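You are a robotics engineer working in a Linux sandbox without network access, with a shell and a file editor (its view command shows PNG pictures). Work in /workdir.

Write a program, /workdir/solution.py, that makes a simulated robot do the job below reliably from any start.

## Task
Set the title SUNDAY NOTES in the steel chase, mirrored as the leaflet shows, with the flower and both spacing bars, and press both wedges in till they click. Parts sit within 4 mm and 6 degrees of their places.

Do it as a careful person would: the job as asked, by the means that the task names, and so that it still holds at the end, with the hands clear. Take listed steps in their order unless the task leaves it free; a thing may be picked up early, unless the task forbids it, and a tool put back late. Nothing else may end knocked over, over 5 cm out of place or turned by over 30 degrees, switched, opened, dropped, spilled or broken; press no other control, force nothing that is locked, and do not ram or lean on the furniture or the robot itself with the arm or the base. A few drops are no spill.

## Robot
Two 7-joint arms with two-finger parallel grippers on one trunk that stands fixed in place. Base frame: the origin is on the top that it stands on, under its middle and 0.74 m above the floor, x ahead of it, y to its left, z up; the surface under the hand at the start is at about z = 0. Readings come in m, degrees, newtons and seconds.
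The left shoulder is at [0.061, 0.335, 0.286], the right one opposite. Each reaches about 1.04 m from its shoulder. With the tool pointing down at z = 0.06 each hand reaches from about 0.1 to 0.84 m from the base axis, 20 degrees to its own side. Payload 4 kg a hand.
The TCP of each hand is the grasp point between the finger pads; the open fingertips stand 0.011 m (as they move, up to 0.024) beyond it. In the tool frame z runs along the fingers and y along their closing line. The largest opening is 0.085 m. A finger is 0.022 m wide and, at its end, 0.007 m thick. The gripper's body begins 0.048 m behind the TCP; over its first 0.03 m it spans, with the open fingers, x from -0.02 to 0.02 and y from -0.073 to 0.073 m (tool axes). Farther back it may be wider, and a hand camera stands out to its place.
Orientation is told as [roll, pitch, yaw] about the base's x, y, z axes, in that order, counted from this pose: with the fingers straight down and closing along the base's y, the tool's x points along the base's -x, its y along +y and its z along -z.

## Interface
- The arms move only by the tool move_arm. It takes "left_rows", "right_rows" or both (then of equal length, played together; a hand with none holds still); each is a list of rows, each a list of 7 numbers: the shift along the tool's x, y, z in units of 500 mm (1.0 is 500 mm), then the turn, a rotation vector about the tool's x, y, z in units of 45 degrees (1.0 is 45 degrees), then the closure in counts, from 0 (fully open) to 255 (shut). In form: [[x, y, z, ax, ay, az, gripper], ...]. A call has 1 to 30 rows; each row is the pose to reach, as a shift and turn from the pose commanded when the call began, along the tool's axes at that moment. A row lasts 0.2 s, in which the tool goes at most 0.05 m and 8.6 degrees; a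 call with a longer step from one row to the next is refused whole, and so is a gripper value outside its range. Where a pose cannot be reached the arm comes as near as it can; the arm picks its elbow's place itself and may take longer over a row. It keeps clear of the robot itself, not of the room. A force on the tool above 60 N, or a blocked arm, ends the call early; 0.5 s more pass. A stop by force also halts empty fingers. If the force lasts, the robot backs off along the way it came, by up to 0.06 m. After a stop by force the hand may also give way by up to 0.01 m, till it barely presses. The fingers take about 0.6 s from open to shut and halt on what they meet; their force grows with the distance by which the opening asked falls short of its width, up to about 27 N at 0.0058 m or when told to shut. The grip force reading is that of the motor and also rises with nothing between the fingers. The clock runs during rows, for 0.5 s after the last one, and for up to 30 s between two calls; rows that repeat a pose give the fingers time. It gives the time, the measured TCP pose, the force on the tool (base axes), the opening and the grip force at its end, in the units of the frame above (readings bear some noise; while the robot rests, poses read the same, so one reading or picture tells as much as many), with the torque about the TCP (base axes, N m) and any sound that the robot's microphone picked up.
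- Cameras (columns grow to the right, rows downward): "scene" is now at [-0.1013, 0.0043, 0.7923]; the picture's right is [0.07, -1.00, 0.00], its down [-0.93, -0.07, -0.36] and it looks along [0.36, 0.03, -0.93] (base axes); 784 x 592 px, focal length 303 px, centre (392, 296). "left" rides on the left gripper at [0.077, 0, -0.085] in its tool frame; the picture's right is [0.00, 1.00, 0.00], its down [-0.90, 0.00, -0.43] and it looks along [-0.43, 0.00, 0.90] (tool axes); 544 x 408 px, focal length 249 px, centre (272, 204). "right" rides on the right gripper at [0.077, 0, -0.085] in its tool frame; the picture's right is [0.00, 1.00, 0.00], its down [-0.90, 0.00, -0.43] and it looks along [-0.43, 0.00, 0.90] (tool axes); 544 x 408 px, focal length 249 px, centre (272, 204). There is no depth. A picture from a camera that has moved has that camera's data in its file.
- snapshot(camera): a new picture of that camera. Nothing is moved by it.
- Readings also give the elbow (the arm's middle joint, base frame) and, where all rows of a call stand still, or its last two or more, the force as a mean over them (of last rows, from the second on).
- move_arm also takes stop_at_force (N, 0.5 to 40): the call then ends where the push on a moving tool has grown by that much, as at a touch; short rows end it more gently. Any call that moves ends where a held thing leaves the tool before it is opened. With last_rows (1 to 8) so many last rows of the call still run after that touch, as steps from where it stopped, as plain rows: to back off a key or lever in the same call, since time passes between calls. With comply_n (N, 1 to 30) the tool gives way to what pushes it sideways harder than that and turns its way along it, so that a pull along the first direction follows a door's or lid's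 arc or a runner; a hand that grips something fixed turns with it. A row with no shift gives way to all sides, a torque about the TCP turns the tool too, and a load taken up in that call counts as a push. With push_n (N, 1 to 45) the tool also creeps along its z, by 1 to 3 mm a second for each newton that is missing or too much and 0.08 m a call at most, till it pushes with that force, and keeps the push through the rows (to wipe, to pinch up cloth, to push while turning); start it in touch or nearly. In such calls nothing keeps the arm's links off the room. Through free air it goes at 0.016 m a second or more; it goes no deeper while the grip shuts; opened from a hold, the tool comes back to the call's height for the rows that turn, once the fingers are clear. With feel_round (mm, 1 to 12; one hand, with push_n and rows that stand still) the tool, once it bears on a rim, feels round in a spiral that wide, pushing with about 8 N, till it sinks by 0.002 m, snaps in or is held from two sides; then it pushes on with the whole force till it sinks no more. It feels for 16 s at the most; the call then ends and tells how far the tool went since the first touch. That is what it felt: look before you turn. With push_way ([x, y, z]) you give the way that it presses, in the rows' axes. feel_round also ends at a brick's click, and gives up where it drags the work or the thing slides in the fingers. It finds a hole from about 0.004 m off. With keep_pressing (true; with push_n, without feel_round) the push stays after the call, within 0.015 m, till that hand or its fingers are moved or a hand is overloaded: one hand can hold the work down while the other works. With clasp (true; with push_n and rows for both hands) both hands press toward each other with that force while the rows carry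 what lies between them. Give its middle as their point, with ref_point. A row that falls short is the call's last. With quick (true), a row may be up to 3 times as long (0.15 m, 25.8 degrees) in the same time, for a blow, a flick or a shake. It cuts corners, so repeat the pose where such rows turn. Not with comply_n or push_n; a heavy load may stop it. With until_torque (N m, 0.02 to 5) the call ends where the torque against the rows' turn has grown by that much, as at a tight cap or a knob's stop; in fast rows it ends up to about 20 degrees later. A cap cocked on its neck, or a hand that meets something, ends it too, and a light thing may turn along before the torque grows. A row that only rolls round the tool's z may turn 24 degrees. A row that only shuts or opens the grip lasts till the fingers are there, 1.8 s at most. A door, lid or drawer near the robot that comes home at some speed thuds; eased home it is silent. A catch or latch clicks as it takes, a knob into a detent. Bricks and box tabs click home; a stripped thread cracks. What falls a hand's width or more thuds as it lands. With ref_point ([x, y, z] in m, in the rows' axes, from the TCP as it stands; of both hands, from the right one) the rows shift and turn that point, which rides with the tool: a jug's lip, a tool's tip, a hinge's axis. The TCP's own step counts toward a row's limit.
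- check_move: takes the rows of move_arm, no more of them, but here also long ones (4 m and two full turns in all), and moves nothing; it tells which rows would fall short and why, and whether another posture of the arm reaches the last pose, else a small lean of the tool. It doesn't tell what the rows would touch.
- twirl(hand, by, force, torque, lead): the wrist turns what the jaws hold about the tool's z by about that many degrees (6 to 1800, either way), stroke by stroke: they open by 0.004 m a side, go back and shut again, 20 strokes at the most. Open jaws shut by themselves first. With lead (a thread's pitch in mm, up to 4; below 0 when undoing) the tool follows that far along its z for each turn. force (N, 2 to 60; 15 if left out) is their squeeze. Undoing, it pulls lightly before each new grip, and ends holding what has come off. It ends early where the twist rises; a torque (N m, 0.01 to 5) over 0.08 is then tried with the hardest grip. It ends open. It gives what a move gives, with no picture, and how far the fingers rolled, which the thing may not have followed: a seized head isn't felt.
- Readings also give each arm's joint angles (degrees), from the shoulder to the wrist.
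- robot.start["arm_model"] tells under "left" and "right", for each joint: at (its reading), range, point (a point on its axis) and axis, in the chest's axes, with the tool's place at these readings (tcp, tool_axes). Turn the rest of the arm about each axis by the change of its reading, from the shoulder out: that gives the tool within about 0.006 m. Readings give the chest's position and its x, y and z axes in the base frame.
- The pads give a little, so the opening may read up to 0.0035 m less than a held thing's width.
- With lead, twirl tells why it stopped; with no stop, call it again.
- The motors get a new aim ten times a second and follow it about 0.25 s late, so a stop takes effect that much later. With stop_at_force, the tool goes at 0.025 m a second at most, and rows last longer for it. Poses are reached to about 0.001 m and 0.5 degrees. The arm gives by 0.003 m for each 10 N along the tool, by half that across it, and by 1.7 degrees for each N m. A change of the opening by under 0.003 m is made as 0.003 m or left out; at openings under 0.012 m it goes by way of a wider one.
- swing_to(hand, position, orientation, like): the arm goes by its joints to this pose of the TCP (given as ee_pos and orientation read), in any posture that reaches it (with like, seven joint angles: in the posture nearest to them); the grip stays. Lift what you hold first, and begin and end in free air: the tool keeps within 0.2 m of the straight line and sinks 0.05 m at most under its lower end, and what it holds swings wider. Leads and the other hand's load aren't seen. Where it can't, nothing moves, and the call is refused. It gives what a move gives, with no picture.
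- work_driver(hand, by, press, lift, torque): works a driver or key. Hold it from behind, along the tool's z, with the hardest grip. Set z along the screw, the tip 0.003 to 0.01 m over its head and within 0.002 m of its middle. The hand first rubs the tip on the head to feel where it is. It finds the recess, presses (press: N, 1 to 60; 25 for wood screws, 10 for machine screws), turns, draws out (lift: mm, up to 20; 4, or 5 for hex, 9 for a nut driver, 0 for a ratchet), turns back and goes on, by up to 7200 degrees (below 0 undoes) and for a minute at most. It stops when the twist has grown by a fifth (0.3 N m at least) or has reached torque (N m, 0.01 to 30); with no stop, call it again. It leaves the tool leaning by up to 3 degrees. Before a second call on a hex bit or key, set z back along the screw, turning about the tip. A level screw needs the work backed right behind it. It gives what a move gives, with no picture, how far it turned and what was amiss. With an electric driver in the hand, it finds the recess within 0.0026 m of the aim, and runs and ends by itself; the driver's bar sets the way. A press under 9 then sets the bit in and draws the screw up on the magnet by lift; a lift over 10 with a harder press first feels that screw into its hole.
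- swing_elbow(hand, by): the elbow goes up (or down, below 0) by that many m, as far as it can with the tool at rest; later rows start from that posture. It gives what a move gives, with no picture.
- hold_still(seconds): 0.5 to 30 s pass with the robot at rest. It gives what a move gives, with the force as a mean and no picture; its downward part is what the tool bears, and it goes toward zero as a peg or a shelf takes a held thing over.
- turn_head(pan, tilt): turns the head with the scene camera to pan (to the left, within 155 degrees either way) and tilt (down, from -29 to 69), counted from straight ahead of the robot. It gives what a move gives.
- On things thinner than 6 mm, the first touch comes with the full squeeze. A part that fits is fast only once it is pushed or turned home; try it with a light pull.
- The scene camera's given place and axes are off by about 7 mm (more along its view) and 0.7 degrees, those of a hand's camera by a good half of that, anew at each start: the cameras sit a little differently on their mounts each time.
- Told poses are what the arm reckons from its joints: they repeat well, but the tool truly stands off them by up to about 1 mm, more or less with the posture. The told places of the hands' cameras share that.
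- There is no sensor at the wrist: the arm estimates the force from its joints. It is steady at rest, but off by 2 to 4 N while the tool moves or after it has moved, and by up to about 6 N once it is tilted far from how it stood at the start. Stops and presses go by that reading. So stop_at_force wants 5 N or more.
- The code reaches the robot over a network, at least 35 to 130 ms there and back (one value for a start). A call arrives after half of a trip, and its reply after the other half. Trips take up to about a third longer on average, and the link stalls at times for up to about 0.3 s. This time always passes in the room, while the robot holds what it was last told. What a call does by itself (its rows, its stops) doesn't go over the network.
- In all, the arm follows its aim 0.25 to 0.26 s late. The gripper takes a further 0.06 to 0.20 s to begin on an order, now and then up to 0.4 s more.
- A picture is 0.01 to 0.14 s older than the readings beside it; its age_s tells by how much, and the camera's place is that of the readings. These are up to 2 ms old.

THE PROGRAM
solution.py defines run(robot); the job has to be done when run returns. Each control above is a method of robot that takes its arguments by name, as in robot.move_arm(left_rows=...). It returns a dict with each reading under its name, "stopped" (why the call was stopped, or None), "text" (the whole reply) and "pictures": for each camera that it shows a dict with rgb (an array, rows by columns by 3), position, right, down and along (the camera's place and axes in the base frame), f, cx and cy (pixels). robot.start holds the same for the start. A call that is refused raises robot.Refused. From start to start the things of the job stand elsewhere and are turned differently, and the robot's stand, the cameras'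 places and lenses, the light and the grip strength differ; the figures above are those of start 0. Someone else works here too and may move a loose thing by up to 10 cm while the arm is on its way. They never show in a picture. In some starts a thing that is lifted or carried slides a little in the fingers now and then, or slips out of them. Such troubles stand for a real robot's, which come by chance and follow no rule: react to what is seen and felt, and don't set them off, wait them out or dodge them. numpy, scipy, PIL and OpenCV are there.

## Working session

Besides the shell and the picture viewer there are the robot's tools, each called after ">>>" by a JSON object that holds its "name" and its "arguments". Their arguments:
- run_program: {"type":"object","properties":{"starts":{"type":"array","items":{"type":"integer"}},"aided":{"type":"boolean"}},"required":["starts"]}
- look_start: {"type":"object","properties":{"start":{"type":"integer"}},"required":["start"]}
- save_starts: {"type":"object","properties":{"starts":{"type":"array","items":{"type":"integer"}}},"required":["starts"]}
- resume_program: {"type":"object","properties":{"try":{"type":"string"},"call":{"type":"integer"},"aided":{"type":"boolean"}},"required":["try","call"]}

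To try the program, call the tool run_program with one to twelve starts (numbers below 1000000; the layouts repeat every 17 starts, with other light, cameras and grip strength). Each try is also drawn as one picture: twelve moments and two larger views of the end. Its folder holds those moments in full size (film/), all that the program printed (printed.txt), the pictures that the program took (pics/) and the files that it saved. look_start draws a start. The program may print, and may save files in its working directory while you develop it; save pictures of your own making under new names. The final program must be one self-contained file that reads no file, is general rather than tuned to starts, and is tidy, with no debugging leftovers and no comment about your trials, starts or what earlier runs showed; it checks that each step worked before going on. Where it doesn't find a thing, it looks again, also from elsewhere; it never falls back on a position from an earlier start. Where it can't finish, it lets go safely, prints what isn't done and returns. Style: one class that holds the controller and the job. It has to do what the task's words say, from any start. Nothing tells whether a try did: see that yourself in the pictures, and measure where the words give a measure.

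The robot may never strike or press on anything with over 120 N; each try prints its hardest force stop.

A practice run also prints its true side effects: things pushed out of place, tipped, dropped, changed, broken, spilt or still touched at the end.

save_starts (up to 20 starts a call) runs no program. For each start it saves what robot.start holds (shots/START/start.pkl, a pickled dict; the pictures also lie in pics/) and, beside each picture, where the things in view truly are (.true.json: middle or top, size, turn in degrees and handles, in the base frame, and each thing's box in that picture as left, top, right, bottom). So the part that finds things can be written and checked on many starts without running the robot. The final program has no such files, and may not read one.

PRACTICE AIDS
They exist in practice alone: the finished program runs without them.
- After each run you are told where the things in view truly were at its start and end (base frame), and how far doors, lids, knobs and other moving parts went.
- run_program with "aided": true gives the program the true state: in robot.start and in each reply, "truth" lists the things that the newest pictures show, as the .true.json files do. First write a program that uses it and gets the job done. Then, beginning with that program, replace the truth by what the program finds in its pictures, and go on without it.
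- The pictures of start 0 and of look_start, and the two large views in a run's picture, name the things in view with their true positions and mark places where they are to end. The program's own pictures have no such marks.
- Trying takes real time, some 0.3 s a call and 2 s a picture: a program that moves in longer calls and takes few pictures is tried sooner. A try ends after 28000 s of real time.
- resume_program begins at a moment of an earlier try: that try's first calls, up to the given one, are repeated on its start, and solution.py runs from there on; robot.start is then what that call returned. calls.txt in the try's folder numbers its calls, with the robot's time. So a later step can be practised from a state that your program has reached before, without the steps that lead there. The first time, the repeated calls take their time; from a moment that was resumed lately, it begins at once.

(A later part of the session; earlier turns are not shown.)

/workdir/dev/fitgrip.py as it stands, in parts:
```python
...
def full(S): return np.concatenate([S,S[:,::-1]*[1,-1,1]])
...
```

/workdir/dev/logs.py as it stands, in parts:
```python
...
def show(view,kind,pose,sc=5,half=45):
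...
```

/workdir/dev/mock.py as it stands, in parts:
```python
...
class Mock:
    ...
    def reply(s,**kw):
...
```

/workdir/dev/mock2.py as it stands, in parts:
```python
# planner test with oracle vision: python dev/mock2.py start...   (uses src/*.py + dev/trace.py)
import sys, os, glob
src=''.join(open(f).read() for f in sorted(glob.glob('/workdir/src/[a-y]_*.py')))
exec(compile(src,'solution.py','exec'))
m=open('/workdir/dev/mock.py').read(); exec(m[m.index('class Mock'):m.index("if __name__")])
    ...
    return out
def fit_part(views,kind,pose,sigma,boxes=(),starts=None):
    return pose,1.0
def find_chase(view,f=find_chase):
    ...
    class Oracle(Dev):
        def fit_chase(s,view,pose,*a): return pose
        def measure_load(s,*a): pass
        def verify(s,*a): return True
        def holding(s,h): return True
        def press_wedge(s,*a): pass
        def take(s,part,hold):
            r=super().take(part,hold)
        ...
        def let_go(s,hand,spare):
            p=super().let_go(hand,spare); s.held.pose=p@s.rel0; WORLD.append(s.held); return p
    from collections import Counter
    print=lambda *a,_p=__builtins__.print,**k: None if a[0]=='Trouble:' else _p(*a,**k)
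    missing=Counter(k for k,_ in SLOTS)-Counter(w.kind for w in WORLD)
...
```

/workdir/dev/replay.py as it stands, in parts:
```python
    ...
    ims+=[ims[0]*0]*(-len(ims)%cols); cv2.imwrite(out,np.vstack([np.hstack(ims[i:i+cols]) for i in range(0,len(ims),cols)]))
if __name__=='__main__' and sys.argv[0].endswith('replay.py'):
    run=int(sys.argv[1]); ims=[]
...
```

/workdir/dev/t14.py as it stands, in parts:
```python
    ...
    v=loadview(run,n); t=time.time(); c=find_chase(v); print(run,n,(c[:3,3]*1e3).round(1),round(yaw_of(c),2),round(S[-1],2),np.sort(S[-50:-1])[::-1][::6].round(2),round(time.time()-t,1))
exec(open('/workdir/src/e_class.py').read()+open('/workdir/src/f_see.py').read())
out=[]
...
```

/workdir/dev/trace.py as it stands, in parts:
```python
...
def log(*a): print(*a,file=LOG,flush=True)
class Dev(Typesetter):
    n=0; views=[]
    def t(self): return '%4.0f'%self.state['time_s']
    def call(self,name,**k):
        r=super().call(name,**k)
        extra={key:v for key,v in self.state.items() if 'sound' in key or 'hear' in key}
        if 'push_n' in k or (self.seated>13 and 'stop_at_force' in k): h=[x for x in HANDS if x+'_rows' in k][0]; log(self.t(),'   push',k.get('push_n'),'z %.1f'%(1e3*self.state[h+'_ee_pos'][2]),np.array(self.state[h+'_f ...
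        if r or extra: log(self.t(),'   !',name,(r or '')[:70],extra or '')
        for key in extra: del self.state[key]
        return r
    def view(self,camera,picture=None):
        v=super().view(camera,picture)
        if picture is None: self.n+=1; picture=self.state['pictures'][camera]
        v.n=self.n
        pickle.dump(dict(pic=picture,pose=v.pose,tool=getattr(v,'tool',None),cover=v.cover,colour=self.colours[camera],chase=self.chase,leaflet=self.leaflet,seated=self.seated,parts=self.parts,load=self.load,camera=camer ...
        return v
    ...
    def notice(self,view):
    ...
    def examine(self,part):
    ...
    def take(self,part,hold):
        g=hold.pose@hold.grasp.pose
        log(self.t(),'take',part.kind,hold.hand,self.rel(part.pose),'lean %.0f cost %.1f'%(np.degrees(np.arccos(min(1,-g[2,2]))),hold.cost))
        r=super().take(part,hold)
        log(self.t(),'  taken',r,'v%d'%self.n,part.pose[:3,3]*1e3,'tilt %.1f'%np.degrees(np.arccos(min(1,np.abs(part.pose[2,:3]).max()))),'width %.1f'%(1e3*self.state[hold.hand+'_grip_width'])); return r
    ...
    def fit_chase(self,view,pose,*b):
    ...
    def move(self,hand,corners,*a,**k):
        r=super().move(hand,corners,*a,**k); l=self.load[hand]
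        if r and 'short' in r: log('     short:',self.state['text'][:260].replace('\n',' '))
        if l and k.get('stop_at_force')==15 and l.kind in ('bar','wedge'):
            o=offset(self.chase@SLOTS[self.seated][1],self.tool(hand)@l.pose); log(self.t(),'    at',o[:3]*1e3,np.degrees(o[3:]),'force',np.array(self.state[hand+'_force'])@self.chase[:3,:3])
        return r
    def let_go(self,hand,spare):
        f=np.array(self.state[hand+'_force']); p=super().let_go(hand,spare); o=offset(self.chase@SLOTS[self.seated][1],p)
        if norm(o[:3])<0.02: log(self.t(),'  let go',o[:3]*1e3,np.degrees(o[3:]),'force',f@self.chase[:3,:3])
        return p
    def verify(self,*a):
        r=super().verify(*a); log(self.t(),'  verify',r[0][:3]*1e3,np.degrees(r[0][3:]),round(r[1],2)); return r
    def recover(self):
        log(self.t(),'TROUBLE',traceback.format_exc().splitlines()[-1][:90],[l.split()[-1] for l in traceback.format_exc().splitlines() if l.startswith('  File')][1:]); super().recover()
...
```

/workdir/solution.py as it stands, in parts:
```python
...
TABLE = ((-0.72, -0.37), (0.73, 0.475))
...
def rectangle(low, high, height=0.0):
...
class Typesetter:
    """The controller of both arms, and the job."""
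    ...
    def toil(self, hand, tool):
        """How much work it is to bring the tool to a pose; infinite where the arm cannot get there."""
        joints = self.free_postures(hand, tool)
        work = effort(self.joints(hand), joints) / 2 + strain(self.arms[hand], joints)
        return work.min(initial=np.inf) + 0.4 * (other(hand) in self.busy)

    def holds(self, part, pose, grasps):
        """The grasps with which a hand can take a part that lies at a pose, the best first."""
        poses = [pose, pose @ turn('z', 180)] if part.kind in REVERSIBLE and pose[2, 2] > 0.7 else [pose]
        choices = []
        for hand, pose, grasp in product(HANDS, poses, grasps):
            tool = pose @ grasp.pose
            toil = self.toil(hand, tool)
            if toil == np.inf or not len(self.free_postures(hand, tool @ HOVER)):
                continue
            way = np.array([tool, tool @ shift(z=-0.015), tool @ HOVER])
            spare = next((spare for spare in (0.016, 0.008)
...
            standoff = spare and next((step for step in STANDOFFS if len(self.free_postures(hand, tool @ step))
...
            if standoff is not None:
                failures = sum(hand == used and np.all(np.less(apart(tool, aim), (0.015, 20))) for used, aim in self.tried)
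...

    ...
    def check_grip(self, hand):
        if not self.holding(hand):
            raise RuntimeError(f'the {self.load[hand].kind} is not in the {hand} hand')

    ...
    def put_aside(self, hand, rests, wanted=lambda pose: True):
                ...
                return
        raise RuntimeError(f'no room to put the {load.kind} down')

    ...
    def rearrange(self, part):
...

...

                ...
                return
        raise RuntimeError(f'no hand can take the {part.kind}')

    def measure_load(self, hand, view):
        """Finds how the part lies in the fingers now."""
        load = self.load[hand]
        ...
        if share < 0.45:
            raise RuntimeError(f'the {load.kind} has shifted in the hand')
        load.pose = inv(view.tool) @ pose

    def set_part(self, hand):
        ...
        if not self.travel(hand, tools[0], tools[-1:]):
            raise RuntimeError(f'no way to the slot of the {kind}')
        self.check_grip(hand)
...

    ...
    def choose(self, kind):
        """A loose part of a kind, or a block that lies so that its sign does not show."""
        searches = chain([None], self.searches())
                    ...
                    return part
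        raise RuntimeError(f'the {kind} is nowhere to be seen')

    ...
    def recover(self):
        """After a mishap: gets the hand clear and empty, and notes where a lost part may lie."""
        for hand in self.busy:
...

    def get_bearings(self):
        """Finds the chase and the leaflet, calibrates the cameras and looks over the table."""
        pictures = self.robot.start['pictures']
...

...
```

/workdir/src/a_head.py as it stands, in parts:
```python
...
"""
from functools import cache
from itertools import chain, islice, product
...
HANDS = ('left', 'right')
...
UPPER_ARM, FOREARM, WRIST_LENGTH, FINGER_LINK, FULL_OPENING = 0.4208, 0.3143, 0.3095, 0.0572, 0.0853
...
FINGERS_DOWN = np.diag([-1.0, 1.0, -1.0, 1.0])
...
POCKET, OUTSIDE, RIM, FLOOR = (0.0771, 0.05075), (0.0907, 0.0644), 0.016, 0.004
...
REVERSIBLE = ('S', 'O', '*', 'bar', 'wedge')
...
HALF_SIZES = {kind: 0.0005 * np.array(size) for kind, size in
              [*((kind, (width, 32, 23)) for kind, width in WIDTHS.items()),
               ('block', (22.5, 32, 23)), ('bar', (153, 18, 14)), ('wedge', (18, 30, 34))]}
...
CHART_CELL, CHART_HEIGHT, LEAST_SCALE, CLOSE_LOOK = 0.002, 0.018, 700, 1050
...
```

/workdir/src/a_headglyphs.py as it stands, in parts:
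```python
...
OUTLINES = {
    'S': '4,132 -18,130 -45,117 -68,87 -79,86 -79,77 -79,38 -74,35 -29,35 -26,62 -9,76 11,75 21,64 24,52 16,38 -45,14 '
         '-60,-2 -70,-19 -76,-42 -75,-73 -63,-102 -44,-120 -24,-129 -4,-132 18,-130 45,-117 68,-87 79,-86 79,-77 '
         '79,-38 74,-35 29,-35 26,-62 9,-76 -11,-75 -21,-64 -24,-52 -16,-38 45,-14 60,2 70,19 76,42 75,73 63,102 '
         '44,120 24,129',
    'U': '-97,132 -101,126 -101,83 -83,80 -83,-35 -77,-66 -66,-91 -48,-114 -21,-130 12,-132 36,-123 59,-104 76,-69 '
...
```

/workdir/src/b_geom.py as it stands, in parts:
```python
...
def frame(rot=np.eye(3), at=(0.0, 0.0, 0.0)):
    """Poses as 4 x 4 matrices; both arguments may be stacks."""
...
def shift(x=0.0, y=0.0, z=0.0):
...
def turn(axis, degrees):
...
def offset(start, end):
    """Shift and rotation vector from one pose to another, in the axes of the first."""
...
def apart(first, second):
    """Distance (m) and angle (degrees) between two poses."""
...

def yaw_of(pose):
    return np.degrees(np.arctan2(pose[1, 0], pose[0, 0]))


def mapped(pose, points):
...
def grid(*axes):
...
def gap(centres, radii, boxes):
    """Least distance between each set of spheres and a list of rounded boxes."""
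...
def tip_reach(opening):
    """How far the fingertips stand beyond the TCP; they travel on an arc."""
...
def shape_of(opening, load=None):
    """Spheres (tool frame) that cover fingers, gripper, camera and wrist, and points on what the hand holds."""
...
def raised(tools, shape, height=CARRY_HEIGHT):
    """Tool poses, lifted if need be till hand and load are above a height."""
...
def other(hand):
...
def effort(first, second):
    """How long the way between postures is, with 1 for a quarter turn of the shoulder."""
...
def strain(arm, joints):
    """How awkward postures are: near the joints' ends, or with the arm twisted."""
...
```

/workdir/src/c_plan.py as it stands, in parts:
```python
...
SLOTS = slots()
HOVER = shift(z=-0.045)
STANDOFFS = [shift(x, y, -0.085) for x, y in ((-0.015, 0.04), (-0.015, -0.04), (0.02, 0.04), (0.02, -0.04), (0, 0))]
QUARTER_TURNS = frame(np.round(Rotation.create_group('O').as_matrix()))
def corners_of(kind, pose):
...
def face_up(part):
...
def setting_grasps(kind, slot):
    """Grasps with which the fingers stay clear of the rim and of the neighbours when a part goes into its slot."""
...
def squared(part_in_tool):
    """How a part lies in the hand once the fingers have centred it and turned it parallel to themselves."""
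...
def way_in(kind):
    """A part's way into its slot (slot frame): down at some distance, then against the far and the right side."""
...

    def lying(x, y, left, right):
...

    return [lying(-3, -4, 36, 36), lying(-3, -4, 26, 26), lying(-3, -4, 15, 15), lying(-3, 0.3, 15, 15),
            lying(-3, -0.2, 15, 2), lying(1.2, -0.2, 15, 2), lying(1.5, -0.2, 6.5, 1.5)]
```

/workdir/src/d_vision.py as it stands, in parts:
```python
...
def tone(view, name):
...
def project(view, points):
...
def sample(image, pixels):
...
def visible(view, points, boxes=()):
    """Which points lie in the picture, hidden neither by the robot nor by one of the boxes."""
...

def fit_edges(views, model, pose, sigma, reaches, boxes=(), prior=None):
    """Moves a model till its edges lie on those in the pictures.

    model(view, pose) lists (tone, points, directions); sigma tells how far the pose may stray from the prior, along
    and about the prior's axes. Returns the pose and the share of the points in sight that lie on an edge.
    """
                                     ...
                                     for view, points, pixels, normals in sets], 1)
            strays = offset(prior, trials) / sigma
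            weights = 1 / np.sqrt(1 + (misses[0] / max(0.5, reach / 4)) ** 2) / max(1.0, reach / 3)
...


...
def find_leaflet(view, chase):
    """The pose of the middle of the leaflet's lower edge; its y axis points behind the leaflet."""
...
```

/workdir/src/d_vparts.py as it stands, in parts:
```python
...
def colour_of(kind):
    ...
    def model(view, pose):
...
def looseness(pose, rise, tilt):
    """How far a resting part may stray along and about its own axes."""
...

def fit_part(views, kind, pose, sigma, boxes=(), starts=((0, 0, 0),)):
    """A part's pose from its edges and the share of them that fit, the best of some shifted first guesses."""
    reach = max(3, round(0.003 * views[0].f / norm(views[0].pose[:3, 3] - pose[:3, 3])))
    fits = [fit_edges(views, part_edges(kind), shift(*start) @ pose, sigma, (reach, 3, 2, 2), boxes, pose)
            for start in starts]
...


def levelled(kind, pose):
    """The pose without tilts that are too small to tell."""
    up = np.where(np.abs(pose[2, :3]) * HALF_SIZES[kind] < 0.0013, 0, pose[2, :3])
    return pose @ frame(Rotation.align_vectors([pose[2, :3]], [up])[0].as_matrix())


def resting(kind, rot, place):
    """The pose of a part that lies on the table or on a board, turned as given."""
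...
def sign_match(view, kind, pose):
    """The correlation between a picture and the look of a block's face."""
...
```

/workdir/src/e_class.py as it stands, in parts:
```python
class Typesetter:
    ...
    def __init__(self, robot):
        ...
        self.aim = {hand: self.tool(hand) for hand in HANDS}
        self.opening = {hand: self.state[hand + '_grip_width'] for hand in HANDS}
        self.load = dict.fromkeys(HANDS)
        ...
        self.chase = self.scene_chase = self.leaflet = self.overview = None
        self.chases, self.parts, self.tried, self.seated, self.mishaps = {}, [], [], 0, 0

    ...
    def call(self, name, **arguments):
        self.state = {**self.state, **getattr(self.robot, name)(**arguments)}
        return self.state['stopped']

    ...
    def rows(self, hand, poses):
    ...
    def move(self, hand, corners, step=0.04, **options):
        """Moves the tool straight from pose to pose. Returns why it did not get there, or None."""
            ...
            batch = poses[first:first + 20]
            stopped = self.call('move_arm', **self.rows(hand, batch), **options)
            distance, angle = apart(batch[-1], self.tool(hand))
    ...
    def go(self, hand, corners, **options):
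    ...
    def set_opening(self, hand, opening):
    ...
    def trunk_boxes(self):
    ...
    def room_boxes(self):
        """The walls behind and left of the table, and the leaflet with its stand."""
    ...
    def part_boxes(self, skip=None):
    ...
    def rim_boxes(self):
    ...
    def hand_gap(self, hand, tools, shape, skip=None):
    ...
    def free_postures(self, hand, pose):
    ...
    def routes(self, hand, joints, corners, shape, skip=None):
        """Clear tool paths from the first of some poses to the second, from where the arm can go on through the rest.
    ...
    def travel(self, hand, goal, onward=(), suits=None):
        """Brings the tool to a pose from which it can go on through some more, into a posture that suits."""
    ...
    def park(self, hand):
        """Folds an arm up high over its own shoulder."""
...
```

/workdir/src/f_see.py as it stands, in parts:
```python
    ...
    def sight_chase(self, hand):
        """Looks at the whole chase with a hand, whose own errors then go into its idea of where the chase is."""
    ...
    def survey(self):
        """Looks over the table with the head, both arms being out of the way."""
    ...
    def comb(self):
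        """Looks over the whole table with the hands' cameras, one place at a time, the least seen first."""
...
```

View /workdir/dev/m1.png

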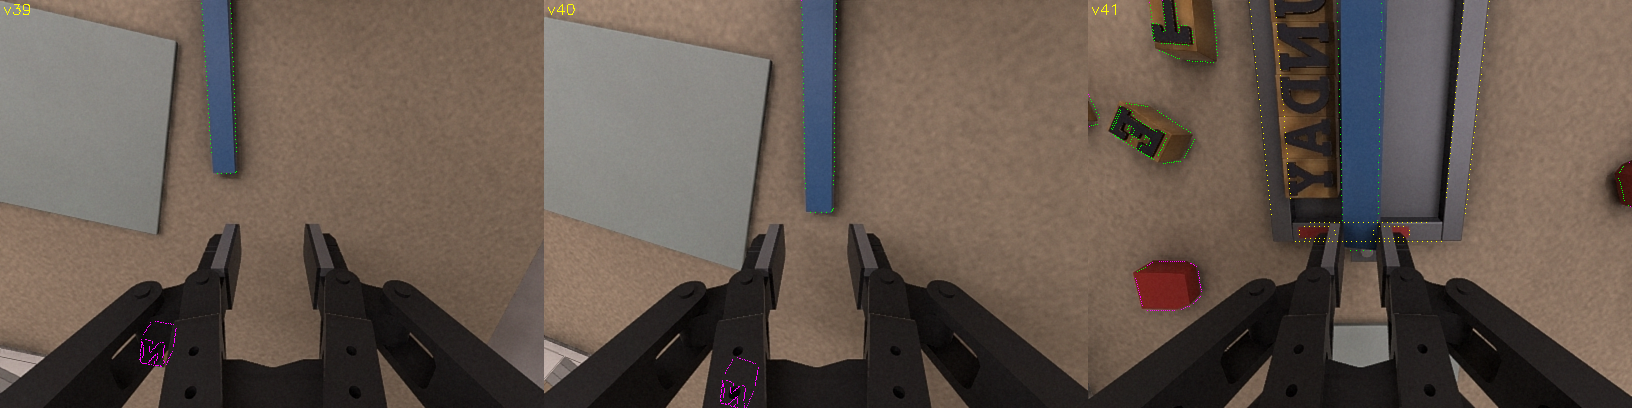

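```bash
cd /workdir && grep -h 'load moved' runs/01[4-8]*/trace.txt runs/11[78]*/trace.txt | sed 's/.*moved//; s/[][]/ /g' | awk '{m=0; for(i=1;i<=3;i++){a=$i<0?-$i:$i; if(a>m)m=a}; b=$5<0?-$5:$5; n++; if(m>1.3||b>3)print} END{print n}'; grep -h 'verify' runs/118*/trace.txt | cut -c1-90; grep -h ' at \[' runs/118*/trace.txt | head -10
```

```text
   0.2  0.3 -0.2    0.   3.7 -0.  
   1.3  0.2 -1.4   -0.2 -1.3  0.2 
   1.3  0.3 -0.7    0.   3.7 -0.1 
   1.4  0.4 -0.2   -0.   2.1  0.1 
   1.6  0.1 -0.9    0.1 -1.2 -0.2 
   3.8 -1.   0.9    0.   6.3 -0.3 
  -0.1 -0.1 -1.6    0.1  1.7 -0.1 
57
 109   verify [-0.6  0.  -0.5] [ 1.8 -0.1 -1.1] 0.99
 135   verify [-0.2  0.1 -0.4] [ 0.3 -1.2  0.1] 0.95
 161   verify [-0.4 -0.1 -0.4] [0.5 0.2 0.2] 0.99
 187   verify [ 0.7 -0.2 -0.3] [ 0.1 -1.2 -0.3] 0.9
 215   verify [ 0.8 -1.7  0.3] [-1.3 -3.2 -0.4] 0.74
 266   verify [ 0.1  0.2 -0.4] [ 0.1 -0.   0.4] 0.95
 289   verify [ 0.3 -0.8 -0.1] [-0.2  0.7 -0. ] 0.96
 314   verify [-0.3 -0.1 -0.2] [ 0.5 -0.7  0.2] 0.89
 355   verify [-0.1 -0.  -0.8] [-0.2 -0.6 -0.4] 0.9
 380   verify [ 0.5  0.2 -0.2] [-0.3 -0.1  0.1] 0.89
 404   verify [-0.1 -0.2 -0.5] [ 0.4 -0.7  0. ] 0.89
 428   verify [-0.1  0.2 -0.4] [-0.6 -1.7 -0.3] 0.96
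 455   verify [-0.1 -0.1 -0.5] [ 0.  -0.8 -0.1] 0.84
 495   verify [ 2.  -0.2  3.7] [0.5 0.6 0.1] 0.81
 281     at [-3.3 -4.  14.5] [-0.1  0.1  0. ] force [-1.2  0.3  0.8]
 282     at [-3.4  0.1 14.6] [-0.1  0.1  0. ] force [-1.  -0.7  0.5]
 283     at [-2.9  0.5  8.8] [0.3 4.9 0. ] force [-1.7 -0.1  0.8]
 284     at [1.  0.5 8.4] [0.3 4.9 0. ] force [-3.  -0.9  0.8]
 285     at [ 0.7 -0.3  3.9] [-0.   1.7  0. ] force [-3.9 -0.2  2. ]
 487     at [-3.5 -3.2 14.3] [0.1 0.1 0.1] force [ 0.3 -0.2  0.5]
 488     at [-3.7  0.4 14.2] [0.1 0.1 0.1] force [ 0.5 -0.4 -0.1]
 489     at [-2.2 -0.1  8.9] [0.  4.7 0.2] force [ 0.1 -0.   1.4]
 490     at [-0.8 -0.1  8. ] [-0.1  5.1  0.2] force [-2.6  0.2  0.1]
 491     at [-0.9  0.2  2.9] [ 0.2  2.2 -0.1] force [-5.2  1.8  0.9]
```

```bash
cd /workdir && cat > src/g_hands.py <<'EOF'

    # ------------------------------------------------------------ choosing grasps

    def toil(self, hand, tool):
        """How much work it is to bring the tool to a pose; infinite where the arm cannot get there."""
        joints = self.free_postures(hand, tool)
        work = effort(self.joints(hand), joints) / 2 + strain(self.arms[hand], joints)
        return work.min(initial=np.inf) + 0.4 * (other(hand) in self.busy)

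    def holds(self, part, pose, grasps):
        """The grasps with which a hand can take a part that lies at a pose, the best first."""
        poses = [pose, pose @ turn('z', 180)] if part.kind in REVERSIBLE and pose[2, 2] > 0.7 else [pose]
        choices = []
        for pose, grasp, hand in product(poses, grasps, HANDS):
            tool = pose @ grasp.pose
            toil = self.toil(hand, tool)
            if toil == np.inf or not len(self.free_postures(hand, tool @ HOVER)):
                continue
            way = np.array([tool, tool @ shift(z=-0.015), tool @ HOVER])
            spare = next((spare for spare in (0.016, 0.008)
                          if self.hand_gap(hand, way, shape_of(grasp.width + spare), part).min() > 0.0002), None)
            standoff = spare and next((step for step in STANDOFFS if len(self.free_postures(hand, tool @ step))
                                       and self.hand_gap(hand, tool @ step, shape_of(0.05)) > 0.008), None)
            if standoff is not None:
                tries = sum(hand == used and near(tool, aim, 0.015, 20) for used, aim in self.tried)
                choices.append(Record(hand=hand, pose=pose, grasp=grasp, opening=grasp.width + spare, standoff=standoff,
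                                      load=Record(kind=part.kind, width=grasp.width, pose=squared(inv(grasp.pose))),
                                      cost=grasp.cost + toil + (spare < 0.01) + tries ** 2, spots=None))
        return sorted(choices, key=lambda hold: hold.cost)

    def can_put(self, hand, part, width, tools):
        return all(len(self.free_postures(hand, tool)) for tool in (tools[0], tools[-1])) \
            and self.hand_gap(hand, np.array(tools), shape_of(width + 0.004), part).min() > 0

    def setting_holds(self, part, pose):
        """The holds with which a part can go straight into the next slot of its kind."""
        kind, slot = next((entry for entry in SLOTS[self.seated:] if entry[0] == part.kind), SLOTS[0])
        way = self.chase @ slot @ np.array(way_in(kind))[[0, -1]]
        choices = [hold for hold in self.holds(part, pose, setting_grasps(kind, slot)) if hold.hand in self.chases
                   and self.can_put(hold.hand, part, hold.grasp.width, way @ hold.grasp.pose)]
        for hold in choices:
            hold.targets = [way @ hold.grasp.pose]
            hold.cost += self.toil(hold.hand, hold.targets[0][0]) / 2
        return sorted(choices, key=lambda hold: hold.cost)

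    def shifting_holds(self, part, pose, roll, wanted=lambda pose: True):
        """The holds with which a part can be moved, or rolled by a quarter turn, to wanted poses on free spots."""
        spots = self.free_spots(part.kind, part)
        grasps = (rolling_grasps if roll else moving_grasps)(part.kind, pose)
        for hold in self.holds(part, pose, grasps)[:24]:
            hold.rest = hold.grasp.box @ turn('y', -90 * roll)
            places = self.places_for(hold.hand, hold.load, hold.rest, hold.pose @ hold.grasp.pose, spots, part)
            hold.spots = list(islice((place for place in places if not near(place, pose, 0.04, 25) and wanted(place)), 3))
            hold.targets = [[shift(z=0.025) @ tool, tool] for tool in (spot @ hold.grasp.pose for spot in hold.spots)]
            if hold.spots:
                yield hold

    def free_spots(self, kind, skip=None):
        """Poses on the bare table with room for a part and a hand around them, and how awkward each is."""
        size = HALF_SIZES[kind] * (1, 1, 0) if kind == 'bar' else np.array([0.017, 0.017, 0])
        choices = grid(np.arange(-0.42, 0.43, 0.035), np.arange(-0.245, 0.18, 0.035), [0], np.arange(0, 360, 30))
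        spots = self.chase @ frame(at=choices[:, :3]) @ turn('z', choices[:, 3])
        points = mapped(spots, grid(np.linspace(-1, 1, 5), (-1, 1), [0]) * (size + (0.012, 0.012, 0)))
        pixels = project(self.overview, points)
        bare = visible(self.overview, points) & (np.abs(sample(tone(self.overview, 'blue'), pixels)) < 0.13)
        boxes = [*self.part_boxes(skip), *self.rim_boxes(), (self.chase, (*POCKET, RIM), 0)]
        tall = gap(points, 0, [*self.trunk_boxes(), *self.room_boxes()])
        room = np.minimum(gap(points, 0, boxes), tall - 0.05)
        reach = np.array([norm(spots[:, :2, 3] - arm.points[1, :2], axis=1) for arm in self.arms.values()])
        awkward = np.maximum(0, np.abs(reach - 0.47) - 0.1)
        costs = norm(choices[:, :2], axis=1) + 4 * awkward.min(0) + awkward.max(0) - 4 * np.minimum(room, 0.04) \
            - 2 * np.minimum(tall, 0.15)
        fine = bare.all(1) & (room > 0.012)
        return Record(poses=spots[fine], costs=costs[fine])

    def places_for(self, hand, load, rest, start, spots, skip=None):
        """Poses on free spots, with the part's frame `rest` level, at which a hand can leave its load."""
        poses = spots.poses @ shift(z=np.abs(rest[:3, 2]) @ HALF_SIZES[load.kind]) @ inv(rest)
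        tools = poses @ inv(load.pose)
        wrists = norm(tools[:, :3, 3] - WRIST_LENGTH * tools[:, :3, 2] - self.arms[hand].points[1], axis=1)
        distances, angles = apart(start, tools)
        costs = spots.costs + distances / 3 + angles / 600 + 3 * np.maximum(0, np.abs(wrists - 0.52) - 0.12)
        fine = (poses[index] for index in np.argsort(costs)[:300] if self.can_put(
            hand, skip, load.width + 0.012, [shift(z=0.025) @ tools[index], tools[index] @ HOVER, tools[index]]))
        return islice(fine, 30)

    def leads_on(self, part, hold, joints):
        """Whether a tool path leads from a grasp, made in a given posture, to one of the hold's targets."""
        tool, shape = hold.pose @ hold.grasp.pose, shape_of(0, hold.load)
        return any(any(self.routes(hold.hand, joints, [tool, *target], shape, part)) for target in hold.targets)

    def handy(self, part, pose):
        """Whether a part that lay at a pose could be set, or else rolled, from there without lifting it high."""
        if pose[2, 2] > 0.7 and part.kind == 'block':
            return True
        holds = self.setting_holds(part, pose) if pose[2, 2] > 0.7 else self.shifting_holds(part, pose, True)
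        for hold in islice(holds, 3):
            joints = self.free_postures(hold.hand, hold.pose @ hold.grasp.pose)
            if self.leads_on(part, hold, joints[strain(self.arms[hold.hand], joints).argmin()]):
                return True
        return False

    # ------------------------------------------------------------ taking and putting down

    def approach(self, part, holds, low):
        """Brings a hand near a part for the first of some holds to which there is a way, and returns that hold.

        If the part is to stay low, the arm takes a posture from which it can carry it along a tool path.
        """
        for hold in islice(holds, 8):
            tool, self.opening[hold.hand] = hold.pose @ hold.grasp.pose, hold.opening
            suits = partial(self.leads_on, part, hold) if low else None
            if self.travel(hold.hand, tool @ hold.standoff, [tool @ HOVER, tool], suits):
                self.tried.append((hold.hand, tool))
                return hold
        return None

    def take(self, part, hold):
        """Measures a part in two pictures, grips it and lifts it. Tells if it lay as planned for."""
        hand, kind, grasp = hold.hand, part.kind, hold.grasp
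        views, before = [self.view(hand)], part.pose
        self.notice(views[0])
        twins = (part.pose, part.pose @ turn('z', 180))[:1 + (kind in REVERSIBLE or kind == 'block')]
        pose = min(twins, key=lambda twin: apart(hold.pose, twin)[1])
        if part.kind != kind or not any(part is known for known in self.parts) or apart(hold.pose, pose)[1] > 15:
            return False
        boxes = [*self.part_boxes(part), *self.rim_boxes()]
        starts = grid(*[(0, -0.003, 0.003)] * 2, [0]) if part.pose is before else [(0, 0, 0)]
        pose = fit_part(views, kind, pose, looseness(pose, 0.002, 0.05), boxes, starts)[0]
        self.go(hand, [levelled(kind, pose) @ grasp.pose @ HOVER])
        views.append(self.view(hand))
        pose = fit_part(views, kind, pose, looseness(pose, 0.004, 0.15), boxes)[0]
        pose, share = fit_part(views, kind, levelled(kind, pose), looseness(pose, 0.004, 1e-4), boxes)
        part.sure, part.quality = False, 0
        if share < 0.5:
            return False
        part.pose = pose = shift(z=max(0, -0.001 - corners_of(kind, pose)[:, 2].min())) @ pose
        tool = pose @ grasp.pose
        self.go(hand, [tool @ shift(z=-0.03)])
        self.go(hand, [tool], step=0.005, stop_at_force=12)
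        self.set_opening(hand, 0)
        self.load[hand] = Record(kind=kind, width=grasp.width, pose=squared(inv(self.tool(hand)) @ pose))
        self.parts = [known for known in self.parts if known is not part]
        self.check_grip(hand)
        self.go(hand, [shift(z=0.015) @ self.aim[hand]], step=0.008)
        self.check_grip(hand)
        return True

    def holding(self, hand):
        return -0.0055 < self.state[hand + '_grip_width'] - self.load[hand].width < 0.0045

    def check_grip(self, hand):
        if not self.holding(hand):
            raise RuntimeError(f'the {self.load[hand].kind} is not in the {hand} hand')

    def let_go(self, hand, spare):
        """Opens the fingers and draws them back. The part counts as a loose one that lies where it was left."""
        load, self.load[hand] = self.load[hand], None
        part = Record(kind=load.kind, pose=self.tool(hand) @ load.pose, sure=False, quality=0, looks=0)
        self.parts.append(part)
        self.set_opening(hand, load.width + spare)
        self.move(hand, [self.aim[hand] @ shift(z=-0.02)], step=0.01)
        return part

    def put_aside(self, hand, rest, planned=()):
        """Puts the load down with its frame `rest` level, at one of some planned poses or else on any free spot."""
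        load = self.load[hand]
        poses = [*planned, *islice(self.places_for(hand, load, rest, self.aim[hand], self.free_spots(load.kind)), 8)]
        for go_to, pose in product((self.sweep_to, self.swing_over), poses):
            tool = pose @ inv(load.pose)
            if self.can_put(hand, None, load.width + 0.012, [tool]) and go_to(hand, shift(z=0.025) @ tool, [tool]):
                self.check_grip(hand)
                self.go(hand, [shift(z=0.008) @ tool])
                self.move(hand, [shift(z=-0.001) @ tool], step=0.002, stop_at_force=8)
                self.check_grip(hand)
                part = self.let_go(hand, 0.016)
                part.pose, part.sure = pose, load.kind != 'block'
                return
        raise RuntimeError(f'no room to put the {load.kind} down')
EOF
cat > src/h_job.py <<'EOF'

    # ------------------------------------------------------------ setting

    def seated_parts(self):
        return [Record(kind=kind, pose=self.chase @ slot) for kind, slot in SLOTS[:self.seated]]

    def measure_load(self, hand, view):
        """Finds how the part lies in the fingers now."""
        load = self.load[hand]
        pose, grip = view.tool @ load.pose, shift(*(inv(load.pose) @ shift(z=0.018))[:3, 3])
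        if load.kind == 'bar':
            sigma, starts = np.array([0.0005, 0.0007, 0.0003, 0.005, 0.02, 0.005]), [(0, 0, 0)]
        else:
            sigma = np.array([0.003, 0.0007, 0.001, 0.01, 0.1, 0.01])
            starts = grid((0, -0.003, 0.003), [0], (0, -0.004)) @ pose[:3, :3].T
        pose, share = fit_part([view], load.kind, pose, sigma, (), starts, grip)
        if share < 0.45:
            raise RuntimeError(f'the {load.kind} has shifted in the hand')
        load.pose = inv(view.tool) @ pose

    def set_part(self, hand):
        """Carries the load into the next slot, and looks whether it sits there."""
        kind, slot = SLOTS[self.seated]
        load, way = self.load[hand], np.array(way_in(kind))
        tools = self.chase @ slot @ way @ inv(load.pose)
        if not self.travel(hand, tools[0], tools[-1:]):
            raise RuntimeError(f'no way to the slot of the {kind}')
        self.check_grip(hand)
        view = self.view(hand)
        self.measure_load(hand, view)
        self.chase = self.fit_chase(view, self.chases[hand], 0.0002, [(view.tool @ load.pose, HALF_SIZES[kind], 0.001)])
        tools = self.chase @ slot @ way @ inv(load.pose)
        self.go(hand, tools[1:2])
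        for tool in tools[2:]:
            stopped = self.move(hand, [tool], step=0.003, stop_at_force=15)
            if stopped and apart(tool, self.tool(hand))[0] > (0.009 if kind == 'wedge' else 0.003):
                raise RuntimeError(stopped)
        self.check_grip(hand)
        part = self.let_go(hand, 0.005)
        clicked = kind == 'wedge' and self.press_wedge(hand, slot)
        self.move(hand, [tools[0] @ shift(z=-0.012)])
        if not (clicked if kind == 'wedge' else self.sits(self.view(hand), kind, slot)):
            raise RuntimeError(f'the {kind} does not sit in its place')
        self.parts = [known for known in self.parts if known is not part]
        self.seated, self.detours = self.seated + 1, 0

    def press_wedge(self, hand, slot):
        """Presses a wedge down with the shut fingers, harder and harder. Tells if it clicked."""
        top = self.chase @ slot @ shift(z=HALF_SIZES['wedge'][2])
        tool = frame(self.aim[hand][:3, :3], top[:3, 3]) @ shift(z=-tip_reach(0.012))
        self.go(hand, [shift(z=0.025) @ tool])
        self.set_opening(hand, 0)
        self.move(hand, [shift(z=-0.002) @ tool], step=0.002, stop_at_force=8)
        for force in (16, 24, 32, 40):
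            if force > 16 and self.clicks > self.seated - len(SLOTS) + 2:
                break
            down = (-self.aim[hand][2, :3]).tolist()
            self.call('move_arm', **self.rows(hand, [self.aim[hand]] * 6), push_n=force, push_way=down)
        self.aim[hand] = self.tool(hand)
        self.move(hand, [shift(z=0.025) @ tool], step=0.01)
        return self.clicks > self.seated - len(SLOTS) + 2

    def sits(self, view, kind, slot):
        """Whether a view shows a part in its slot."""
        seat = self.chase @ slot
        boxes = [(part.pose, HALF_SIZES[part.kind], 0) for part in self.seated_parts()] + self.rim_boxes()
        pose, share = fit_part([view], kind, seat, looseness(seat, 0.0005 if kind == 'bar' else 0.002, 0.03), boxes)
        return share > 0.5 and near(seat, pose, 0.0032, 5) and (kind == 'bar' or sign_match(view, kind, pose) > 0.6)

    # ------------------------------------------------------------ the job

    def choose(self, kind):
        """A loose part of a kind, or a block that lies so that its sign does not show."""
        for _ in chain([None], self.searches()):
            while True:
                sure = [part for part in self.parts if part.sure and part.kind == kind]
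                vague = [part for part in self.parts if not part.sure and part.looks < 3
                         and colour_of(part.kind) == colour_of(kind)]
                if sure:
                    return min(sure, key=lambda part: (not face_up(part), apart(self.chase, part.pose)[0]))
                if not vague:
                    break
                here = next((self.aim[hand] for hand in self.busy), self.chase)
                self.examine(min(vague, key=lambda part: (part.looks, part.kind != kind, apart(here, part.pose)[0])))
            for part in self.parts:
                if part.sure and part.kind == 'block' and kind in OUTLINES:
                    return part
        raise RuntimeError(f'the {kind} is nowhere to be seen')

    def searches(self):
        yield self.survey()
        yield from self.comb()

    def options(self, part, due):
        """Lists of holds for a part, the best first, each with whether the part is to stay low on its way.

        A part that is due is set, and one that is not face up is rolled; else it goes to a handier spot first.
        """
        verdicts = {}

        def handy(pose):
            key = tuple(np.round(pose[:3], 3).ravel() + 0.0)
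            if key not in verdicts:
                verdicts[key] = self.handy(part, pose)
            return verdicts[key]

        def onward():
            if face_up(part):
                return self.setting_holds(part, part.pose) if due else []
            return self.shifting_holds(part, part.pose, True, handy)

        yield onward(), True
        if self.detours < 2 or not due:
            yield self.shifting_holds(part, part.pose, False, handy), True
        yield onward(), False
        yield self.shifting_holds(part, part.pose, False, handy), False
        if not face_up(part):
            yield self.shifting_holds(part, part.pose, True), False
        yield self.shifting_holds(part, part.pose, False), False

    def advance(self):
        """Does the next thing that has to be done: clears the chase, or brings the next part nearer to its slot."""
        kind = SLOTS[self.seated][0]
        bed = [(self.chase, (*OUTSIDE, 1), 0)]
        strays = [part for part in self.parts if gap(corners_of(part.kind, part.pose), 0, bed) < 0.008
                  and (part.sure or part.looks < 3)]
        part = strays[0] if strays else self.choose(kind)
        if not part.sure or (part.quality < CLOSE_LOOK and not face_up(part) and part.looks < 2):
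            return self.examine(part)
        for holds, low in self.options(part, part.kind == kind and len(strays) < 2):
            hold = self.approach(part, holds, low)
            if hold:
                break
        else:
            raise RuntimeError(f'no hand can take the {part.kind}')
        if not self.take(part, hold):
            return None
        if hold.spots is None:
            return self.set_part(hold.hand)
        self.detours += not strays and np.array_equal(hold.rest, hold.grasp.box)
        return self.put_aside(hold.hand, hold.rest, hold.spots)

    def recover(self):
        """After a mishap: gets the hand clear and empty, and notes where a lost part may lie."""
        for hand in self.busy:
            self.aim[hand], load = self.tool(hand), self.load[hand]
            if load and not self.holding(hand):
                pose = resting(load.kind, np.eye(4), (self.aim[hand] @ load.pose)[:3, 3])
                self.parts.append(Record(kind=load.kind, pose=pose, sure=False, quality=0, looks=0))
                self.load[hand] = None
                self.set_opening(hand, load.width + 0.008)
            self.move(hand, [raised(self.aim[hand], self.shape(hand))], step=0.015)
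            if self.load[hand]:
                up = (self.aim[hand] @ load.pose @ QUARTER_TURNS)[:, 2, 2]
                self.put_aside(hand, QUARTER_TURNS[up.argmax()])

    def get_bearings(self):
        """Finds the chase and the leaflet, calibrates the cameras and looks over the table."""
        pictures = self.robot.start['pictures']
        view = self.view('scene', pictures['scene'])
        self.chase = find_chase(view)
        self.leaflet = find_leaflet(view, self.chase)[0]
        for hand in HANDS:
            self.view(hand, pictures[hand])
        for hand in HANDS:
            self.park(hand)
        self.overview = self.view('scene')
        self.chase = self.scene_chase = find_chase(self.overview)
        self.leaflet = find_leaflet(self.overview, self.chase)[0]
        hands = sorted(HANDS, key=lambda hand: -self.toil(hand, self.chase @ shift(z=0.1) @ FINGERS_DOWN))
        views = [self.sight_chase(hand) for hand in hands]
        correction = self.chase @ inv(self.scene_chase)
        self.leaflet, self.overview.pose = correction @ self.leaflet, correction @ self.overview.pose
        for view in (self.overview, *views):
            self.notice(view)

    def work(self):
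        self.get_bearings()
        for _ in range(70):
            if self.seated == len(SLOTS) or self.mishaps > 12:
                break
            try:
                self.advance()
            except (RuntimeError, self.robot.Refused) as trouble:
                print('Trouble:', trouble)
                self.mishaps += 1
                self.recover()
        for hand in HANDS:
            self.park(hand)
EOF
python - <<'EOF'
def sub(p,*pairs):
    s=open(p).read()
    for a,b in zip(pairs[::2],pairs[1::2]):
        assert a in s,(p,a); s=s.replace(a,b)
    open(p,'w').write(s)
open('/workdir/dev/ed.py','w').write('''def sub(p,*pairs):
    p=p if p.startswith('/') else '/workdir/'+p
    s=open(p).read()
    for a,b in zip(pairs[::2],pairs[1::2]):
        assert a in s,(p,a); s=s.replace(a,b)
    open(p,'w').write(s)
def cut(p,start,end,new):
    p='/workdir/'+p; s=open(p).read(); a=s.index(start); b=s.index(end,a) if end else len(s); open(p,'w').write(s[:a]+new+s[b:])
''')
sub('src/a_head.py','from functools import cache','from functools import cache, partial')
sub('src/b_geom.py','def yaw_of(pose):','''def near(first, second, distance, angle):
    return bool(np.all(np.less(apart(first, second), (distance, angle))))


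def yaw_of(pose):''')
sub('src/e_class.py',"self.chases, self.parts, self.tried, self.seated, self.mishaps = {}, [], [], 0, 0","self.chases, self.parts, self.tried = {}, [], []\n        self.seated = self.clicks = self.detours = self.mishaps = 0",
"""        self.state = {**self.state, **getattr(self.robot, name)(**arguments)}
""","""        reply = getattr(self.robot, name)(**arguments)
        self.state = {**self.state, **reply}
        self.clicks += any(sound in str(reply.get('heard')) for sound in ('snap', 'click'))
""")
sub('src/d_vision.py',"boxes=(), prior=None):","boxes=(), prior=None, pivot=np.eye(4)):","strays = offset(prior, trials) / sigma","strays = offset(prior @ pivot, trials @ pivot) / sigma",
"    and about the prior's axes. Returns the pose and the share of the points in sight that lie on an edge.","    and about the axes of a pivot in the model. Returns the pose and the share of the points in sight that fit.")
sub('src/d_vparts.py',"boxes=(), starts=((0, 0, 0),)):","boxes=(), starts=((0, 0, 0),), pivot=np.eye(4)):","(reach, 3, 2, 2), boxes, pose)","(reach, 3, 2, 2), boxes, pose, pivot)",
"""    up = np.where(np.abs(pose[2, :3]) * HALF_SIZES[kind] < 0.0013, 0, pose[2, :3])
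""","""    least = (0.0013, 0.003, 0.003) if kind == 'bar' else 0.0013
    up = np.where(np.abs(pose[2, :3]) * HALF_SIZES[kind] < least, 0, pose[2, :3])
""")
sub('src/c_plan.py',"""lying(-3, -4, 36, 36), lying(-3, -4, 26, 26), lying(-3, -4, 15, 15), lying(-3, 0.3, 15, 15),
            lying(-3, -0.2, 15, 2), lying(1.2, -0.2, 15, 2), lying(1.5, -0.2, 6.5, 1.5)]""","""lying(-4, -4, 36, 36), lying(-4, -4, 26, 26), lying(-4, -4, 16, 16), lying(-4, 0.3, 16, 16),
            lying(-4, -0.2, 16, 0), lying(1.5, -0.2, 15, 0), lying(1.8, -0.2, 6.5, 0)]""")
sub('dev/trace.py',"""        extra={key:v for key,v in self.state.items() if 'sound' in key or 'hear' in key}
        if 'push_n' in k or (self.seated>13 and 'stop_at_force' in k): h=[x for x in HANDS if x+'_rows' in k][0]; log(self.t(),'   push',k.get('push_n'),'z %.1f'%(1e3*self.state[h+'_ee_pos'][2]),np.array(self.state[h+'_force']),[x for x in self.state if x not in self.robot.start],self.state['text'][-150:] if 'push_n' in k else '')
""","""        extra={key:v for key,v in self.state.items() if 'hear' in key}
        if 'push_n' in k: h=[x for x in HANDS if x+'_rows' in k][0]; log(self.t(),'   push',k.get('push_n'),'z %.1f'%(1e3*self.state[h+'_ee_pos'][2]),np.array(self.state[h+'_force']))
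""","p=super().let_go(hand,spare); o=offset(self.chase@SLOTS[self.seated][1],p)","p=super().let_go(hand,spare); o=offset(self.chase@SLOTS[self.seated][1],p.pose)",
"""    def verify(self,*a):
        r=super().verify(*a); log(self.t(),'  verify',r[0][:3]*1e3,np.degrees(r[0][3:]),round(r[1],2)); return r
""","""    def sits(self,view,kind,slot):
        r=super().sits(view,kind,slot); p,s=LAST[0]; o=offset(self.chase@slot,p); log(self.t(),'  v%d sits'%view.n,kind,r,o[:3]*1e3,np.degrees(o[3:]),round(s,2),'%.2f'%sign_match(view,kind,p) if kind in OUTLINES else ''); return r
""","class Dev(Typesetter):","""LAST=[0]
def fit_part(*a,_f=fit_part,**k):
    LAST[0]=_f(*a,**k); return LAST[0]
class Dev(Typesetter):""","log('     short:',self.state['text'][:260].replace('\\n',' '))","log('     short:',offset(corners[-1],self.tool(hand))[:3]*1e3,self.joints(hand),np.array(self.state[hand+'_force']),[(k,str(v)[:150]) for k,v in self.state.items() if k not in self.robot.start and not any(w in k for w in ('taken','allow','mean','stopped in'))])",
"'lean %.0f cost %.1f'%(","'SET' if hold.spots is None else 'MOVE' if np.array_equal(hold.rest,hold.grasp.box) else 'ROLL','lean %.0f cost %.1f'%(")
sub('dev/mock2.py',"def fit_part(views,kind,pose,sigma,boxes=(),starts=None):","def fit_part(views,kind,pose,*a):","def verify(s,*a): return True","def sits(s,*a): return True","def press_wedge(s,*a): pass","def press_wedge(s,*a): return True","s.held.pose=p@s.rel0","s.held.pose=p.pose@s.rel0")
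EOF
cat > dev/mockall.sh <<'EOF'
#!/bin/bash
printf '%s\n' "$@" | OMP_NUM_THREADS=1 OPENBLAS_NUM_THREADS=1 xargs -P 2 -I{} sh -c 'timeout ${T:-200} python /workdir/dev/mock2.py {} || echo start {} TIMEOUT'
EOF
chmod +x dev/mockall.sh; dev/mockall.sh 12 9 1 2 5 10 14 15 6
```

```text
start 9 seated 16 sim 579 s, 428 calls, 77 pics, cpu 27 s aside 3 swings 14 loaded 0 trouble 0 
start 12 seated 16 sim 604 s, 438 calls, 82 pics, cpu 29 s aside 5 swings 10 loaded 0 trouble 0 
start 1 seated 15 sim 488 s, 395 calls, 77 pics, cpu 57 s aside 4 swings 5 loaded 0 trouble 13 
start 2 seated 6 sim 446 s, 327 calls, 54 pics, cpu 87 s aside 11 swings 10 loaded 0 trouble 13 {'S': 1}
start 10 seated 16 sim 556 s, 433 calls, 88 pics, cpu 48 s aside 5 swings 7 loaded 0 trouble 0 
start 5 TIMEOUT
start 14 TIMEOUT
start 15 seated 14 sim 477 s, 387 calls, 76 pics, cpu 152 s aside 5 swings 5 loaded 0 trouble 13 
start 6 TIMEOUT
```

```bash
cd /workdir && python - <<'EOF'
exec(open('dev/ed.py').read())
sub('dev/mock2.py',"        def fit_chase(s,view,pose,*a): return pose\n","""        def fit_chase(s,view,pose,*a): return pose
        def advance(s):
            pickle.dump({k:v for k,v in vars(s).items() if k not in('robot','held')},open('state.pkl','wb')); super().advance()
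        def recover(s):
            super().recover(); s.mishaps+=6
""")
EOF
cat > dev/st.py <<'EOF'
# load a mock state: exec this, then d=state(n); plot(d)
import sys, os, glob, pickle, time
exec(compile(''.join(open(f).read() for f in sorted(glob.glob('/workdir/src/[a-y]_*.py'))),'solution.py','exec'))
np.set_printoptions(suppress=True,linewidth=200,precision=2)
def state(n):
    d=Typesetter.__new__(Typesetter); vars(d).update(pickle.load(open(f'/tmp/mock/{n}/state.pkl','rb'))); return d
def plot(d,name=''):
    im=np.full((430,640,3),255,np.uint8); px=lambda p: np.int32(np.round((mapped(inv(d.chase),p)[:,:2]*(420,-420)+(320,230))))
    def box(pose,half,col,r=0): cv2.polylines(im,[cv2.convexHull(px(mapped(pose,grid((-1,1),(-1,1),(-1,1))*(np.array(half)+r))))],True,col,1)
    for b in d.room_boxes()[2:]+d.trunk_boxes()[:4]: box(b[0],b[1],(120,120,120),b[2])
    for b in d.rim_boxes(): box(b[0],b[1],(0,0,0))
    cv2.polylines(im,[px(mapped(d.chase,rectangle(*TABLE)))],True,(0,0,0))
    for s in d.free_spots('wedge').poses[::1]: cv2.circle(im,px(s[None,:3,3])[0].tolist(),1,(0,200,0))
    for p in d.parts+d.seated_parts():
        box(p.pose,HALF_SIZES[p.kind],{'bar':(255,0,0),'wedge':(0,0,255)}.get(p.kind,(0,120,200)))
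        if p in d.parts if False else any(p is q for q in d.parts):
            cv2.putText(im,p.kind[0],(px(p.pose[None,:3,3])[0]+(8,0)).tolist(),0,0.4,(0,0,0)); cv2.line(im,*px(mapped(p.pose,[(0,0,0),(0,0,0.05)])).tolist(),(0,0,255))
    cv2.putText(im,str(name),(5,20),0,0.6,(0,0,0)); return im
if __name__=='__main__' and sys.argv[0].endswith('st.py'):
    ims=[plot(state(n),n) for n in sys.argv[1:]]; ims+=[ims[0]*0]*(len(ims)%2); cv2.imwrite('/workdir/dev/m1.png',np.vstack([np.hstack(ims[i:i+2]) for i in range(0,len(ims),2)]))
EOF
T=90 dev/mockall.sh 1 2 5 14 15 6; for n in 1 2 5 14 15 6; do echo == $n; grep -v -E '  v[0-9]*:|let go|taken|at \[|swing  ' /tmp/mock/$n/trace.txt | tail -6 | cut -c1-150; done; python dev/st.py 1 2 5 14 15 6
```

```text
start 1 seated 15 sim 479 s, 384 calls, 77 pics, cpu 32 s aside 4 swings 5 loaded 0 trouble 2 
start 2 seated 6 sim 437 s, 316 calls, 54 pics, cpu 74 s aside 11 swings 10 loaded 0 trouble 2 {'S': 1}
start 5 TIMEOUT
start 14 TIMEOUT
start 15 TIMEOUT
start 6 seated 10 sim 797 s, 498 calls, 120 pics, cpu 63 s aside 6 swings 25 loaded 0 trouble 2 {'A': 1}
== 1
 452 examine wedge [140.  70.   9.] 0
 456 take wedge right [140.   70.    5.5] MOVE lean 0 cost 0.9
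 468   put aside [140. 105.   9.]
 468 examine wedge [140. 105.   9.] 0
 471 TROUBLE RuntimeError: no hand can take the wedge ['advance', 'advance']
 471 TROUBLE RuntimeError: no hand can take the wedge ['advance', 'advance']
== 2
 398 take bar right [ 175. -175.    7.] MOVE lean 0 cost 1.6
 412   put aside [ 210. -105.    7.]
 414 take bar right [ 210. -105.    7.] MOVE lean 0 cost 1.8
 429   put aside [420.  35.   7.]
 429 TROUBLE RuntimeError: no hand can take the bar ['advance', 'advance']
 430 TROUBLE RuntimeError: no hand can take the bar ['advance', 'advance']
== 5
 107 take U left [350.  140.   11.5] SET lean 0 cost 1.3
 130 take N left [ 210.  -140.    10.5] SET lean 0 cost 0.7
 150 take D left [-117.2 -126.7   17.5] SET lean 0 cost 0.3
 171 take A left [ -54.2 -119.8   17.1] SET lean 0 cost 0.4
 193 take Y left [ 88.9 135.2  16.3] SET lean 0 cost 0.3
 211 TROUBLE RuntimeError: no hand can take the bar ['advance', 'advance']
== 14
 246 take bar left [  70. -245.    7.] MOVE lean 0 cost 0.4
 258   put aside [ 105. -210.    7.]
 260 take bar left [ 105. -210.    7.] MOVE lean 0 cost 0.0
 273   put aside [ 140. -245.    7.]
 275 take bar left [ 140. -245.    7.] MOVE lean 0 cost 0.0
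 287   put aside [ 105. -210.    7.]
== 15
 269 take O left [299.7 -85.6  18.6] SET lean 13 cost 1.7
 290 take T left [-140.1 -174.9   10.1] SET lean 10 cost 1.5
 316 take E left [-105.  -105.    10.5] SET lean 10 cost 1.0
 338 take S left [227.2 202.5  16.7] SET lean 20 cost 1.1
 363 take * left [156.   78.7  18.2] SET lean 11 cost 0.5
 386 take bar left [282.1 113.5  11.4] SET lean 10 cost 1.1
== 6
 399 take bar right [ 140. -105.    7.] SET lean 10 cost 2.4
 442 take N left [ 354.7 -133.8   13.2] SET lean 0 cost 1.9
 463 take O left [279.6  15.2  18.2] SET lean 0 cost 0.9
 491 take T right [  21.8 -167.1   13. ] SET lean 0 cost 1.7
 665 TROUBLE RuntimeError: the E is nowhere to be seen ['advance', 'advance', 'choose']
 794 TROUBLE RuntimeError: the E is nowhere to be seen ['advance', 'advance', 'choose']
```

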